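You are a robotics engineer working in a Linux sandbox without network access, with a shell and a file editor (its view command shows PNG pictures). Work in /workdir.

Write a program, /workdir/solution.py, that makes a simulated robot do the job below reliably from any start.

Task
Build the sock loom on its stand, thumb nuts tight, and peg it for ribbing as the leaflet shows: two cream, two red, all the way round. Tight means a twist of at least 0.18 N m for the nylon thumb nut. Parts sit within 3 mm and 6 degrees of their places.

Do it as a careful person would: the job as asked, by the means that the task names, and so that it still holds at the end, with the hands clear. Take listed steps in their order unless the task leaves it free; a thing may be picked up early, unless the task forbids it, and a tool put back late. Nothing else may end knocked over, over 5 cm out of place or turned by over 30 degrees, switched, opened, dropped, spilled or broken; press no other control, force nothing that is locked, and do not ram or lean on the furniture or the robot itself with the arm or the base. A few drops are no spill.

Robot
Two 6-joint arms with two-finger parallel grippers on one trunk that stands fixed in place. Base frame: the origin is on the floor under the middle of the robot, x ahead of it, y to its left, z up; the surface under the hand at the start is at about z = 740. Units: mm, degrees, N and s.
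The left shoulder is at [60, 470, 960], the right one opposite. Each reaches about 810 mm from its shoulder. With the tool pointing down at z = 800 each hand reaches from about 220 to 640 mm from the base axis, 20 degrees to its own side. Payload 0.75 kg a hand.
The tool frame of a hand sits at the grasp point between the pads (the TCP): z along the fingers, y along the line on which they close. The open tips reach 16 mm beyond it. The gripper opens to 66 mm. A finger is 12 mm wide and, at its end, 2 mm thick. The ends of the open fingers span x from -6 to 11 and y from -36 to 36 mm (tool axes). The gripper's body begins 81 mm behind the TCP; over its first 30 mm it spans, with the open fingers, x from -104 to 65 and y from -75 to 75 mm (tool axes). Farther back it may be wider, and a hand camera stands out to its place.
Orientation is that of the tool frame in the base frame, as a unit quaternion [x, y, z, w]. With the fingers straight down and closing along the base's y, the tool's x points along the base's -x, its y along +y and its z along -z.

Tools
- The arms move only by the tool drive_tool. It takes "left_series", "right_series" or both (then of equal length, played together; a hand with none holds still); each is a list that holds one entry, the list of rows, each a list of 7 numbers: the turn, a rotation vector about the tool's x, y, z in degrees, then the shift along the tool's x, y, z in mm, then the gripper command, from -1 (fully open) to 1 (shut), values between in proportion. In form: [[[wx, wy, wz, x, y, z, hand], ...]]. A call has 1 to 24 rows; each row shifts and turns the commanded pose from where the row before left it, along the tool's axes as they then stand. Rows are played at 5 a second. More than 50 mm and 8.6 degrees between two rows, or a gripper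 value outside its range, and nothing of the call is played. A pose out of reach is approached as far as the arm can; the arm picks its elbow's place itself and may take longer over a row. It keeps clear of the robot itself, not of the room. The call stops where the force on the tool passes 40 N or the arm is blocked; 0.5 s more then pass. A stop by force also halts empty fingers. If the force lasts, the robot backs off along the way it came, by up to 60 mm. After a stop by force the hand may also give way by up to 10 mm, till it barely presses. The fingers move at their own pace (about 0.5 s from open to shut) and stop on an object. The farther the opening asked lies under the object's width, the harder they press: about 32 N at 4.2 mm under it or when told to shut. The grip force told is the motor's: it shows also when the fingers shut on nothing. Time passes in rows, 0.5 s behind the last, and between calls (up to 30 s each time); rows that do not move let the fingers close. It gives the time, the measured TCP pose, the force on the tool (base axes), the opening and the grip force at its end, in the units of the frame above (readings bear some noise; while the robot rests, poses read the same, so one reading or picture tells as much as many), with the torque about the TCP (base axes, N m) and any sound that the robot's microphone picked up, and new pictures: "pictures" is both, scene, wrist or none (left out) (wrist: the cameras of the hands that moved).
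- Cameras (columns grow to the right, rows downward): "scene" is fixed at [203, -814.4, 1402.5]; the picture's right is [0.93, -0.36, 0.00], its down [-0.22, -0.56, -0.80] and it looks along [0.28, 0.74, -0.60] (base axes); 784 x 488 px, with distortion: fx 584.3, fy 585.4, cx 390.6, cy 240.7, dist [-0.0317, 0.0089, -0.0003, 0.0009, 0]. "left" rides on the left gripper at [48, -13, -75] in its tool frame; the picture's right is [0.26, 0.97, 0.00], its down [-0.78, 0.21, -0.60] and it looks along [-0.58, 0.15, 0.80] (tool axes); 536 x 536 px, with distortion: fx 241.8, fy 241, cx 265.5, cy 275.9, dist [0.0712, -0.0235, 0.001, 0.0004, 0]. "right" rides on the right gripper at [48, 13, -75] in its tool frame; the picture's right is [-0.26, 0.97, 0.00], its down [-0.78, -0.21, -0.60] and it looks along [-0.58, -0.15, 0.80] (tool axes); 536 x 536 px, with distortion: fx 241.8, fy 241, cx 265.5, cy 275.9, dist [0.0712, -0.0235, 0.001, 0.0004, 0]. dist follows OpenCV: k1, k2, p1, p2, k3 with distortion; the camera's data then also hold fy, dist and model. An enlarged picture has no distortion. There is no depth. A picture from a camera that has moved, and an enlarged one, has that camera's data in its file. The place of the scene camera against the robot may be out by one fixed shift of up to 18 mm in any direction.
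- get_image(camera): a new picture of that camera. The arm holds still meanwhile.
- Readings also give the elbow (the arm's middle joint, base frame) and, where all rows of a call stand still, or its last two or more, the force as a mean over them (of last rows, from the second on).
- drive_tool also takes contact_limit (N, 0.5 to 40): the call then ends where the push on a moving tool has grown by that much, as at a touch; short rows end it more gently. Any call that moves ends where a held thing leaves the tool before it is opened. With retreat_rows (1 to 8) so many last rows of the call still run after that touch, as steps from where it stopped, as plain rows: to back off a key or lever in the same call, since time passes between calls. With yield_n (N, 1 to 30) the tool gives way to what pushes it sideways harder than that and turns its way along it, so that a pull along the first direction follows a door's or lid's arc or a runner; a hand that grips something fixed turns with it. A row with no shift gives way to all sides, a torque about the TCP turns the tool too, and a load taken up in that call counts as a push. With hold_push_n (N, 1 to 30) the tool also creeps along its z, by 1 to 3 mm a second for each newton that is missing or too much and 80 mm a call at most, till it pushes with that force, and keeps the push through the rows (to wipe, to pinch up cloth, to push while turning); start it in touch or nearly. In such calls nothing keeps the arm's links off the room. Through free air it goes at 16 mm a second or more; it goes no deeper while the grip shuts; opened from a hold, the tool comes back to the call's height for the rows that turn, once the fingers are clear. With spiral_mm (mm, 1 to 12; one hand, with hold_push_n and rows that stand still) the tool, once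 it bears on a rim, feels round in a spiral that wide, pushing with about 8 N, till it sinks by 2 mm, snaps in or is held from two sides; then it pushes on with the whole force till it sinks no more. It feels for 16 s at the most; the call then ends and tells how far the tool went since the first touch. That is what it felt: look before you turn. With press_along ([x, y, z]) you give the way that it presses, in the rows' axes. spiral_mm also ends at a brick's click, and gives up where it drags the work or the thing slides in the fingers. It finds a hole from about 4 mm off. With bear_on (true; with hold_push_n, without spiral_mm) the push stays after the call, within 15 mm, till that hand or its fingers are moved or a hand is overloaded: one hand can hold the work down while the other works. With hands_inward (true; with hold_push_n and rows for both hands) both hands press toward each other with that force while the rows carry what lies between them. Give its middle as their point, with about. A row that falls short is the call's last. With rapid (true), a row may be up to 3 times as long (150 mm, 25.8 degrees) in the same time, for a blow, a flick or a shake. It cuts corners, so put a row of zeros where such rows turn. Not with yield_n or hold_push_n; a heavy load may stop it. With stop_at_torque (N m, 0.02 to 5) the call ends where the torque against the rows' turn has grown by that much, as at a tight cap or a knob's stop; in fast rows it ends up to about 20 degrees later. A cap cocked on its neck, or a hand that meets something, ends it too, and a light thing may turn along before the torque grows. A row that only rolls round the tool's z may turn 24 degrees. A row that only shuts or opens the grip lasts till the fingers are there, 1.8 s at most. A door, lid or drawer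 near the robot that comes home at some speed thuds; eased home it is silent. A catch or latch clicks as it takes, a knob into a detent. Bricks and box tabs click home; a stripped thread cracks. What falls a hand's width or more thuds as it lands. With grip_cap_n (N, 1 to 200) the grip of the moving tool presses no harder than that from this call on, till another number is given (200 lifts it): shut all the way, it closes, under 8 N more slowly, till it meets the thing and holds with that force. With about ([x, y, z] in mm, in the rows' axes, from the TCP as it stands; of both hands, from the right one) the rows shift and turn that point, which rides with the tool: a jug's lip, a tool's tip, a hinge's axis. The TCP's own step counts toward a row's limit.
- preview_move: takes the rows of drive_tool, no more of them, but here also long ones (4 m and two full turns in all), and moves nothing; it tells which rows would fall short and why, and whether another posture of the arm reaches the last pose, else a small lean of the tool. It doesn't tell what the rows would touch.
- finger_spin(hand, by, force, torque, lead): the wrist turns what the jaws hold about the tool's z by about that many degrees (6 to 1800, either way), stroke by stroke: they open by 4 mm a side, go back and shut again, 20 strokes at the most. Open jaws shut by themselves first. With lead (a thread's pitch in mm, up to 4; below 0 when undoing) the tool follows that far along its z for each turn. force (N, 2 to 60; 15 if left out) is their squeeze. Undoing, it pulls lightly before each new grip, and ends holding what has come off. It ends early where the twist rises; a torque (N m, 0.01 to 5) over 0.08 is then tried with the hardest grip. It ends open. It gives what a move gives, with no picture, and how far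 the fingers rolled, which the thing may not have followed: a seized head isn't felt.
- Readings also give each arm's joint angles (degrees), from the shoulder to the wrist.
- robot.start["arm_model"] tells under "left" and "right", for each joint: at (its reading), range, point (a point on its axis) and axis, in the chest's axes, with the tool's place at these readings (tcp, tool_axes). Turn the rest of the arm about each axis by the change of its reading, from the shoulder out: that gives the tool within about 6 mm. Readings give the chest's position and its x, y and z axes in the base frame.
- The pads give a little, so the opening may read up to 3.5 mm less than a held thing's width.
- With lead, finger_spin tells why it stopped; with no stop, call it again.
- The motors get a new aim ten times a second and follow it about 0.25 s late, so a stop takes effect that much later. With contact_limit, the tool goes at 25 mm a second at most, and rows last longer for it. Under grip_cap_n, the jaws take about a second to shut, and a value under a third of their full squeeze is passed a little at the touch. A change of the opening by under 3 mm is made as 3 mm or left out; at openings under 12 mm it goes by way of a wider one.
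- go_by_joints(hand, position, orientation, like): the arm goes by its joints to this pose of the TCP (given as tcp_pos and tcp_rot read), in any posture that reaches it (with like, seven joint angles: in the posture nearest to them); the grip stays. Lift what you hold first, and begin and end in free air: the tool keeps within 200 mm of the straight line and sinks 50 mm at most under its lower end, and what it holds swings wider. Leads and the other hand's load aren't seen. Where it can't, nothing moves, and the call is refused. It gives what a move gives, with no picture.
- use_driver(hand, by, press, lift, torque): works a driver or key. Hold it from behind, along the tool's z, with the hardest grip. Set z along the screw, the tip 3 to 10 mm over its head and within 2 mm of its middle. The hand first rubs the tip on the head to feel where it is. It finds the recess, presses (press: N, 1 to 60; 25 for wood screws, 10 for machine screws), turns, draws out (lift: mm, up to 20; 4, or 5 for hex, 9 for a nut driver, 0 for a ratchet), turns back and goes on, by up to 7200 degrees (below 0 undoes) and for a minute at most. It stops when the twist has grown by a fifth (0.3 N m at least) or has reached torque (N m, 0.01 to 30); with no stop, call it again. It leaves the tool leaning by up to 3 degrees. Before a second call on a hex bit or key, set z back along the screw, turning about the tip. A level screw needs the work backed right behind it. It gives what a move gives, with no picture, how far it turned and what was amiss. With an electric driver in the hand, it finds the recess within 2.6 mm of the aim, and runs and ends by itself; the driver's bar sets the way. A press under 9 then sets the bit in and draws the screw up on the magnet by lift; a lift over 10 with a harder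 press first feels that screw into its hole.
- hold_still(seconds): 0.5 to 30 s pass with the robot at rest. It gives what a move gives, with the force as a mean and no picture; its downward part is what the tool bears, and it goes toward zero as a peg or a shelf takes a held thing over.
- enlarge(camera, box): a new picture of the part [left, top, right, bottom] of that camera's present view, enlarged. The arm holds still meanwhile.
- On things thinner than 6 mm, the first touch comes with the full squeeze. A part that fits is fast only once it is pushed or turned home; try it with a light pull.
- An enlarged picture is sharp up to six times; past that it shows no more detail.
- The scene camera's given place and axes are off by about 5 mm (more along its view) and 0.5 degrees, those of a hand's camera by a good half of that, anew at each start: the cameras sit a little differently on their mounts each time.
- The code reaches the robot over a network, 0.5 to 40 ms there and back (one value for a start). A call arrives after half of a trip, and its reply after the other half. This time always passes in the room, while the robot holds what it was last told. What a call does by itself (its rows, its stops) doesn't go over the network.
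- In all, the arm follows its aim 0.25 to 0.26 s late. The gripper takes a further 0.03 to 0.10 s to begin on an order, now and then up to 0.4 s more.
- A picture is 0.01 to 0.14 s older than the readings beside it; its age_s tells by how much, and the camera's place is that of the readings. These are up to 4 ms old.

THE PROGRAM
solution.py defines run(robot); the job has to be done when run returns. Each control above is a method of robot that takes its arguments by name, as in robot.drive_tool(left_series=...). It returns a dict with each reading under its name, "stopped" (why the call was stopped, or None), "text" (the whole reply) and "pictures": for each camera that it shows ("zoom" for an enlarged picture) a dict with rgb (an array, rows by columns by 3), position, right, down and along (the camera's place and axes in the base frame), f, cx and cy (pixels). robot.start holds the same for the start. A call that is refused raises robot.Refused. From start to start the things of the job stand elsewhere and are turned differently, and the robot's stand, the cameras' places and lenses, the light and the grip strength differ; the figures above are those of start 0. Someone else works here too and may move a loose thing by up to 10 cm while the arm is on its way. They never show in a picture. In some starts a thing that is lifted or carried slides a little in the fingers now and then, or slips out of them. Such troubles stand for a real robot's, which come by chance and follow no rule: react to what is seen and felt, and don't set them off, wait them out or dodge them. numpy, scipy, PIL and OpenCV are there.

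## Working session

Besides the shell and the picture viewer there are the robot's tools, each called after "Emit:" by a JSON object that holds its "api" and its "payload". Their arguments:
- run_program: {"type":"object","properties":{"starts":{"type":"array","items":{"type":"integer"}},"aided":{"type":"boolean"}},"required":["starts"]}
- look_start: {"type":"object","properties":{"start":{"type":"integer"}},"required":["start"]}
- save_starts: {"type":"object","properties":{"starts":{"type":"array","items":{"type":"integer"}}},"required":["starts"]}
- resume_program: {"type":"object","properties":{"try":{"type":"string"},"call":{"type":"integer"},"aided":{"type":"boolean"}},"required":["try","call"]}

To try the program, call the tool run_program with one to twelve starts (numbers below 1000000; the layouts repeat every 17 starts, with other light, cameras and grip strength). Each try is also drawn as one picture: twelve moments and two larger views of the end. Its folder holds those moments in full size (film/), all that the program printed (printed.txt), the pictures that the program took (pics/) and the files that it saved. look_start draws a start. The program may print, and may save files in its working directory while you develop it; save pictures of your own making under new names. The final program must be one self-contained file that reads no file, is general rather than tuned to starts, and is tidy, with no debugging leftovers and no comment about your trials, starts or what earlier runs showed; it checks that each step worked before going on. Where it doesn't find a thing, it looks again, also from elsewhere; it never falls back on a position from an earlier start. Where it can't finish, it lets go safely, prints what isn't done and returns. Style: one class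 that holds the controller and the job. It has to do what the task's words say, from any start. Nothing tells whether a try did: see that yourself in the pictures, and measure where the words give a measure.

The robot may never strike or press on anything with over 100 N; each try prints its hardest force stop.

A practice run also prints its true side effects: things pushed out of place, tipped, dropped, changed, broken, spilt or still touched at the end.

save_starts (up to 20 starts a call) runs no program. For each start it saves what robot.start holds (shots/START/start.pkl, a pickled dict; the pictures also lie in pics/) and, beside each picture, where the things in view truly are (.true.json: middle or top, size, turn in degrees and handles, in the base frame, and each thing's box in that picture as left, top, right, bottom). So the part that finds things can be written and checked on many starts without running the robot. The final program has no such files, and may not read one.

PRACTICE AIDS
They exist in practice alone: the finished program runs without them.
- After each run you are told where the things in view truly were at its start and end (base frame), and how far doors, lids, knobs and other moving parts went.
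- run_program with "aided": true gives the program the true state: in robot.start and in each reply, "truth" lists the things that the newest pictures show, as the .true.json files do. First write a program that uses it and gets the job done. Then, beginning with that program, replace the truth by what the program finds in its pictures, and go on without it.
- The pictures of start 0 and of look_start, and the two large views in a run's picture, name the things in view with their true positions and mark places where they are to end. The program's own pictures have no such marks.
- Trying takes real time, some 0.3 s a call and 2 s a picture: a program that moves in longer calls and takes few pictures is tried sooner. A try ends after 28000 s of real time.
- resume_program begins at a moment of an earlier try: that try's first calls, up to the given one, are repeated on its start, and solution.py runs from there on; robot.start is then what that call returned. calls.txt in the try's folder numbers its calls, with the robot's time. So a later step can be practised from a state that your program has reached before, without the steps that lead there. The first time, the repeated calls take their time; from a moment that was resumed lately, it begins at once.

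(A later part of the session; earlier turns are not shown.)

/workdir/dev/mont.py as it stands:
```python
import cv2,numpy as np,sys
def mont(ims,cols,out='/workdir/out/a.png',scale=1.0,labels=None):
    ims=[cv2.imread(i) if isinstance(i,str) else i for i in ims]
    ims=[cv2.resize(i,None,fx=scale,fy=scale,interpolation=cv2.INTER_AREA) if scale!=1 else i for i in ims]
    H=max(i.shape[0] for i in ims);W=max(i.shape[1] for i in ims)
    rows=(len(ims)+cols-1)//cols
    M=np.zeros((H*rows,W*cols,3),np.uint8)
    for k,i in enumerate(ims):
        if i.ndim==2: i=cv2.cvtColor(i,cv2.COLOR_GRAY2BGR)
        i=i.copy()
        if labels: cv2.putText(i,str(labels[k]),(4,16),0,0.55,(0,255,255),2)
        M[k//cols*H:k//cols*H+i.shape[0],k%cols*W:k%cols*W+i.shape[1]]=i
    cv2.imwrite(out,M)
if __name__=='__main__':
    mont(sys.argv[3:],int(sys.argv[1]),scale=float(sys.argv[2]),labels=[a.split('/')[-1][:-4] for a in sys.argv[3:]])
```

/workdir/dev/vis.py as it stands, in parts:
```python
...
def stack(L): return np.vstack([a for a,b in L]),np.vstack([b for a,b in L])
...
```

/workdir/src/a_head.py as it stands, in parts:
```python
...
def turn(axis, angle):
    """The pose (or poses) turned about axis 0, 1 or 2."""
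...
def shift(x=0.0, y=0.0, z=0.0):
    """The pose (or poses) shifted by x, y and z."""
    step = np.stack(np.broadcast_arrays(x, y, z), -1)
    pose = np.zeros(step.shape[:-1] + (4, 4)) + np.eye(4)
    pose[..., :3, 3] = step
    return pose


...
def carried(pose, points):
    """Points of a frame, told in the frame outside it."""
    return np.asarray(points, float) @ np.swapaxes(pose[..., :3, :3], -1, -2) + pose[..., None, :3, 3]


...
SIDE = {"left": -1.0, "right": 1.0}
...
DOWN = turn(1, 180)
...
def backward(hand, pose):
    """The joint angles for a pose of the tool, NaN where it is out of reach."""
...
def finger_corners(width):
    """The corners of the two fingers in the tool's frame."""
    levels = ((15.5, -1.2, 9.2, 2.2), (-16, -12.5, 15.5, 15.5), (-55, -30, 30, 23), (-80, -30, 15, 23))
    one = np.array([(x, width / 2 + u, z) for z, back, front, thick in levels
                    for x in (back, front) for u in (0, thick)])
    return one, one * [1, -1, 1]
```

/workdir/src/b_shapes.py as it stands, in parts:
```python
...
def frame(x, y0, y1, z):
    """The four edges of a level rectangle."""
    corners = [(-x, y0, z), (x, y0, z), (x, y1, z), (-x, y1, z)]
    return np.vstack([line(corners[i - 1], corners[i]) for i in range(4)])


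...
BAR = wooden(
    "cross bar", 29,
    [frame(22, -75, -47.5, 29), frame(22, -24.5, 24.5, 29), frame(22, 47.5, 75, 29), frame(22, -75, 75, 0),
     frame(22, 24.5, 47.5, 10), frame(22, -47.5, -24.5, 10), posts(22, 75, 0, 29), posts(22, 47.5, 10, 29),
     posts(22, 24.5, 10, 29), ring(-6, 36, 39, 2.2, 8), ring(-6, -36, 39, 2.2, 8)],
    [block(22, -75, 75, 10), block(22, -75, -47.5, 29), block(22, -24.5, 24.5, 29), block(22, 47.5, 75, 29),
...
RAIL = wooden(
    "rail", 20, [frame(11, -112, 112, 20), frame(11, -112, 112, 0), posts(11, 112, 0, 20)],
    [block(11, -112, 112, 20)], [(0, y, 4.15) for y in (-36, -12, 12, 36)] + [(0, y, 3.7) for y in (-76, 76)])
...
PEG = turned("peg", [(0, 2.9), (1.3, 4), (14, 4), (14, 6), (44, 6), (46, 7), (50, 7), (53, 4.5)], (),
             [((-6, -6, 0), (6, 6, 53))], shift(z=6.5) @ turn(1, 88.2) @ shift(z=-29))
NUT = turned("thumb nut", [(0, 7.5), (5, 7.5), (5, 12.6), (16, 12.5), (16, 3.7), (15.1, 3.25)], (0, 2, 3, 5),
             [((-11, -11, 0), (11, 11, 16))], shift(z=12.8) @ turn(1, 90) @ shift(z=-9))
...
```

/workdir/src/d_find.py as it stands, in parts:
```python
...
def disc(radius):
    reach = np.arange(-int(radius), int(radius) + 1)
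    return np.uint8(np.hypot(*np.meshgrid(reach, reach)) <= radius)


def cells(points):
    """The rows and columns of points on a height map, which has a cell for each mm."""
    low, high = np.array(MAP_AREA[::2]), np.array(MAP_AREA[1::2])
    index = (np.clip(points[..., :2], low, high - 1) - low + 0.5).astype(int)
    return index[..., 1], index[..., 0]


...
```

View /workdir/out/a.png

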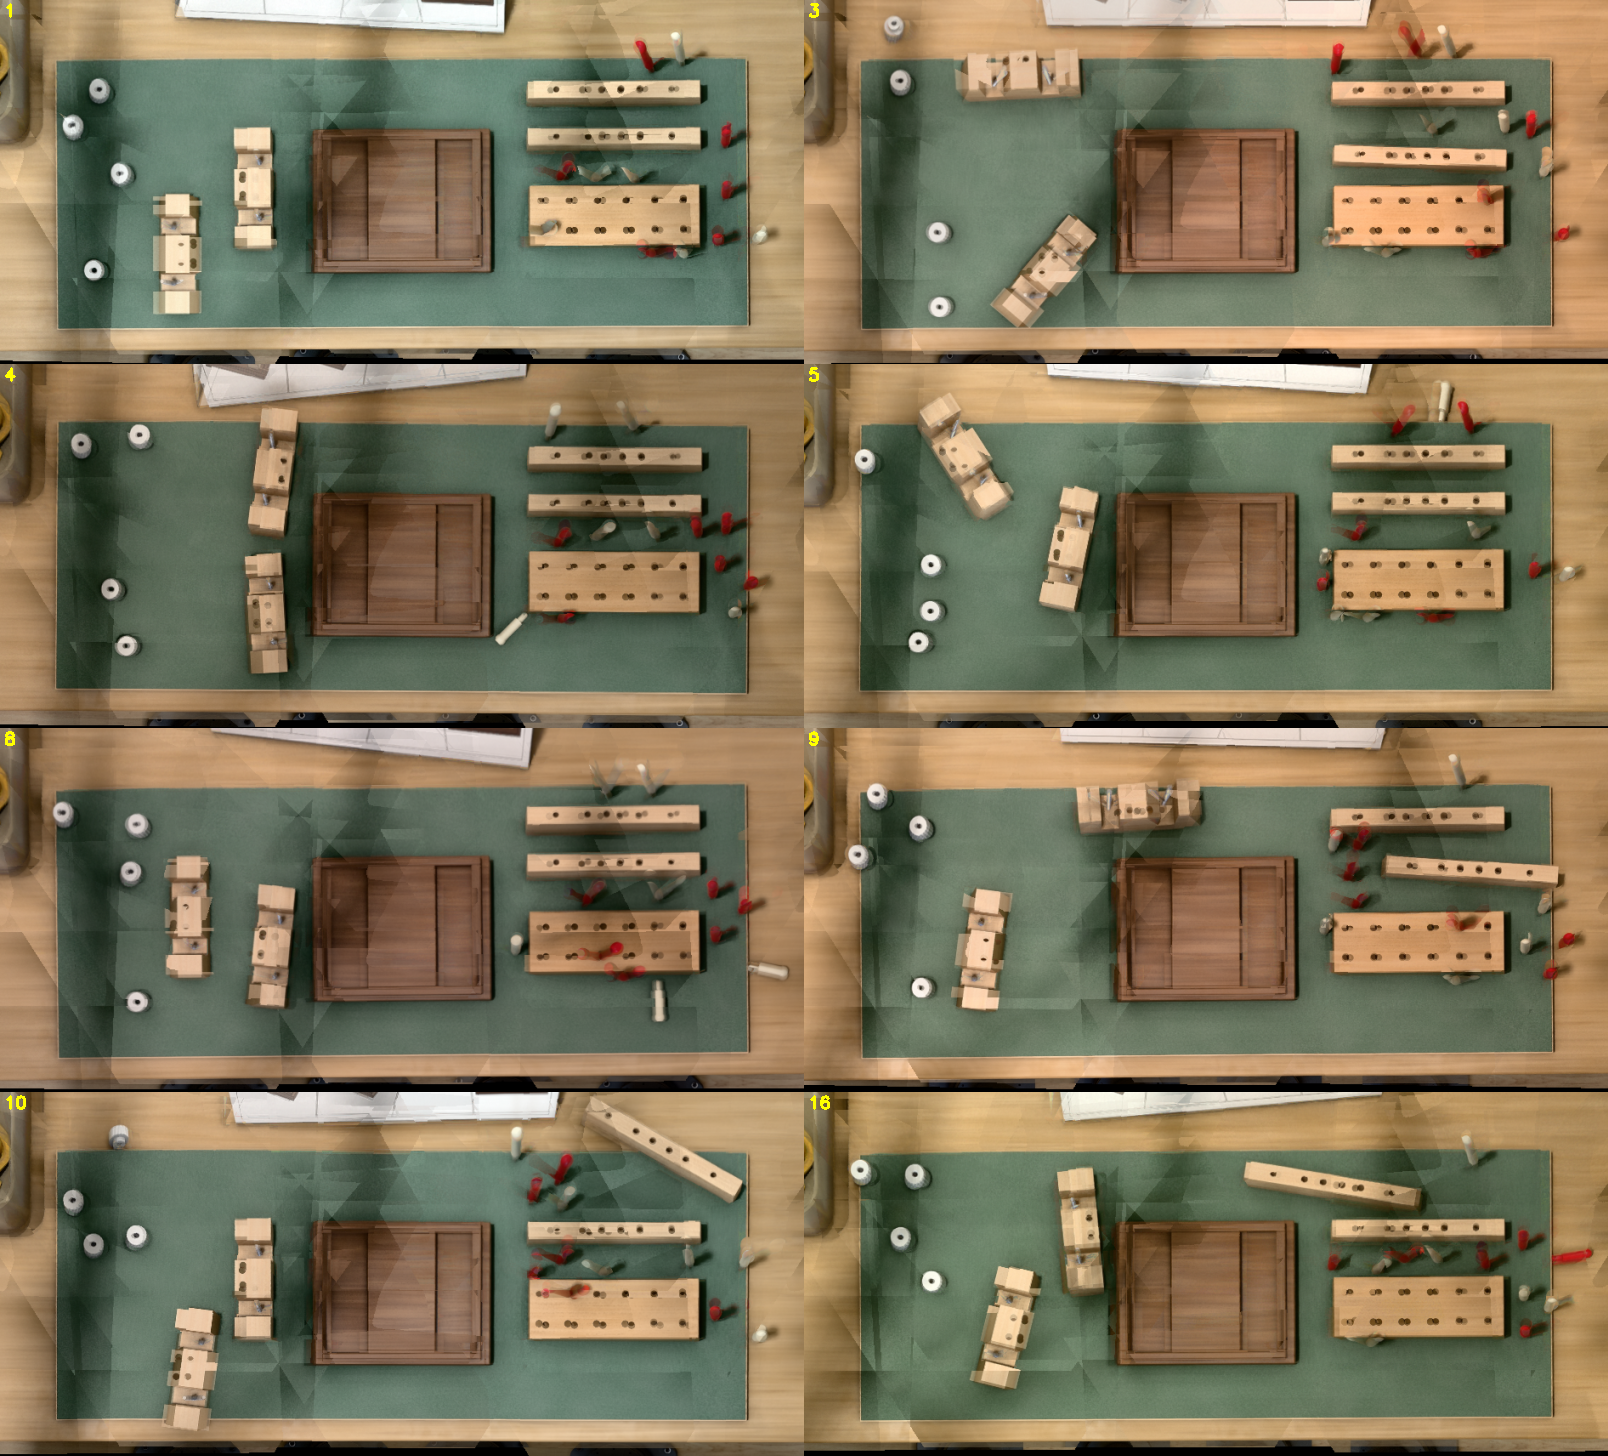

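```bash
cd /workdir; cat > src/e_plan.py <<'E'

# ---------------------------------------------------------------- choosing grips

HOVER = 60.0
MARGINS, MARGIN_COSTS = (1.5, 3, 5, 8), np.array([np.inf, 9, 3.5, 1, 0])
MOVE_COST = 8.0


def grip(height, tilt, cost=0.0, along=0.0, yaw=0.0, tip=6.5):
    """The tool's pose in a part's frame, with the pads' point that lies tip mm from their ends at that height."""
    return shift(0, along, height) @ turn(2, yaw) @ turn(1, -tilt) @ DOWN @ shift(-3.5, 0, tip - 15.5), cost


def handling(shape, width, gap, entry, spins, grips):
    """Adds to a shape how it is held: its width between the pads, the room that the open pads leave,
    how high over its seat it meets the first rim, the turns that leave it alike, and its grips."""
    shape.width, shape.opening, shape.entry, shape.spins = width, width + 2 * gap, entry, turn(2, spins)
    shape.grips, shape.grip_costs = (np.array(column) for column in zip(*grips))


TILTS, ROUND = (0, 15, 30, 45), np.arange(0, 360, 10)
handling(BAR, 44, 7, 7, [0], [grip(20, sign * tilt, abs(along) / 20, along, yaw) for tilt in TILTS
                              for sign in (1, -1) for along in (-14, 0, 14) for yaw in (90, -90)])
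handling(RAIL, 22, 5, 29, [0, 180], [grip(11, sign * tilt, abs(along) / 20, along, 90) for tilt in TILTS
                                     for sign in (1, -1) for along in (-32, -16, 0, 16, 32)])
handling(PEG, 14, 4, 14, ROUND, [grip(height, tilt, cost) for tilt in TILTS for height, cost in ((41, 0), (47, 1.5))]
         + [grip(42, 45, 1.5, tip=3)] + [grip(32, tilt, 1, tip=4.5) for tilt in (-90, 90)]
         + [grip(30, tilt, 1.5, tip=3.5) for tilt in (-120, 120)] + [grip(30, tilt, 2, tip=3) for tilt in (-135, 135)])
handling(NUT, 25, 5, 9, ROUND, [grip(10.5, tilt) for tilt in (*TILTS, 90, -90, 120, -120, 135, -135, 180)])


def lattice(low, high, step=12):
    return np.stack(np.meshgrid(*[np.linspace(a, b, 2 + int((b - a) / step)) for a, b in zip(low, high)]), -1).reshape(-1, 3)


GRIPPER_BODY = np.vstack([lattice((-22, -77, -108), (22, 77, -81)), lattice((46, -26, -99), (68, 26, -77)),
                          lattice((-98, -22, -125), (-46, 22, -106)), lattice((-106, -22, -150), (-60, 22, -131), 24),
                          lattice((-32, -32, -240), (32, 32, -120), 40)])


def gripper_points(width):
    """Points all over the gripper, in the tool's frame."""
    levels = finger_corners(width)[0].reshape(4, 4, 3)
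    finger = np.vstack([lattice(*corners[[0, 3]], 8)[::2] for a, b in zip(levels, levels[1:])
                        for corners in np.linspace(a, b, 6, endpoint=False)])
    return np.vstack([finger, finger * [1, -1, 1], GRIPPER_BODY])


def swollen(heights):
    """The height map with everything on it widened by each of the margins."""
    return [cv2.dilate(heights, disc(margin)) for margin in MARGINS]


def headroom(heights, points):
    return points[..., 2] - heights[cells(points)]


def posture_cost(hand, tools):
    """How awkward these poses of the tool are for the arm; infinite where it can't take them."""
    q = backward(hand, tools)
    fine = np.all((q > [-160, -90, 28, -100, 12, -160]) & (q < [160, 60, 165, 100, 118, 160]), -1)
    return np.where(fine, np.maximum(45 - q[..., 2], 0) / 8 + abs(q[..., 3]) / 60 + abs(q[..., 5]) / 120, np.inf)


def grip_choices(shape, pose, maps, sweep=0):
    """What each grip costs each hand on a part at that pose, and the best spin for it, by hand and grip.

    With sweep, the hand must be able to turn that many steps of spin each way.
    """
    tools = pose @ shape.spins @ shape.grips[:, None]
    tilt = np.degrees(np.arccos(np.clip(-tools[..., 2, 2], -1, 1)))
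    cost = np.array([np.maximum(posture_cost(hand, tools), posture_cost(hand, shift(z=HOVER) @ tools)) for hand in SIDE])
    cost += np.where((tilt < 52) & (abs(tools[..., 2, 1]) < 0.2), (tilt / 28) ** 2 + 10 * abs(tools[..., 2, 1]), np.inf)
    reached = np.isfinite(cost).any(0)
    local = gripper_points(shape.opening)
    points, spare = carried(tools[reached], local), np.interp(-local[:, 2], (-10, 80), (0, 5))
    cost[:, reached] += MARGIN_COSTS[sum((headroom(heights, points) > spare).all(1) for heights in maps)]
    cost = np.max([np.roll(cost, step, 2) for step in range(-sweep, sweep + 1)], 0)
    return cost.min(2) + shape.grip_costs / 2, cost.argmin(2)


def cheapest_move(shape, here, there):
    """The cost of the best way from one set of grip choices to another: its hand, and its grip at both ends."""
    total = here[0] + there[0]
    best = np.unravel_index(total.argmin(), total.shape)
    return SimpleNamespace(cost=total[best] + MOVE_COST, hand=list(SIDE)[best[0]],
                           take=shape.spins[here[1][best]] @ shape.grips[best[1]],
                           leave=shape.spins[there[1][best]] @ shape.grips[best[1]])


def first_move(part, seat, rests, maps):
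    """The first move of the cheapest way to the seat, by way of two resting places at the most."""
    shape = part.shape
    here = grip_choices(shape, part.pose, maps)
    there = grip_choices(shape, seat.pose, maps, 4 * (shape is NUT))
    best = cheapest_move(shape, here, there)
    best.seat = seat
    if best.cost > 2 * MOVE_COST + 4 and np.isfinite(here[0]).any():
        between = [(rest, grip_choices(shape, rest.pose, maps)) for rest in rests]
        costs = np.array([choices[0].ravel() + rest.cost / 2 for rest, choices in between])
        onward = (costs + there[0].ravel()).min(1) + MOVE_COST
        twice = (costs + (costs + onward[:, None]).min(0)).min(1) + MOVE_COST
        for (rest, choices), remaining in zip(between, np.minimum(onward, twice)):
            move = cheapest_move(shape, here, choices)
            move.cost, move.seat = move.cost + rest.cost / 2 + remaining, rest
            best = min(best, move, key=lambda option: option.cost)
    return best
E
cat > dev/d2.py <<'E'
exec(open('/workdir/dev/m.py').read())
print(len(gripper_points(22))); print(gripper_points(22)[:40])
E
python3 dev/d2.py | head -30
```

```text
1307
[[-1.2  11.   15.5 ]
 [ 4.   11.   15.5 ]
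 [ 9.2  11.   15.5 ]
 [-1.2  13.2  15.5 ]
 [ 4.   13.2  15.5 ]
 [ 9.2  13.2  15.5 ]
 [-3.08 11.   10.25]
 [ 3.58 11.   10.25]
 [10.25 11.   10.25]
 [-3.08 15.42 10.25]
 [ 3.58 15.42 10.25]
 [10.25 15.42 10.25]
 [-4.97 11.    5.  ]
 [ 0.46 11.    5.  ]
 [ 5.88 11.    5.  ]
 [11.3  11.    5.  ]
 [-4.97 17.63  5.  ]
 [ 0.46 17.63  5.  ]
 [ 5.88 17.63  5.  ]
 [11.3  17.63  5.  ]
 [-6.85 11.   -0.25]
 [-0.45 11.   -0.25]
 [ 5.95 11.   -0.25]
 [12.35 11.   -0.25]
 [-6.85 15.43 -0.25]
 [-0.45 15.43 -0.25]
 [ 5.95 15.43 -0.25]
 [12.35 15.43 -0.25]
 [-6.85 19.85 -0.25]
```

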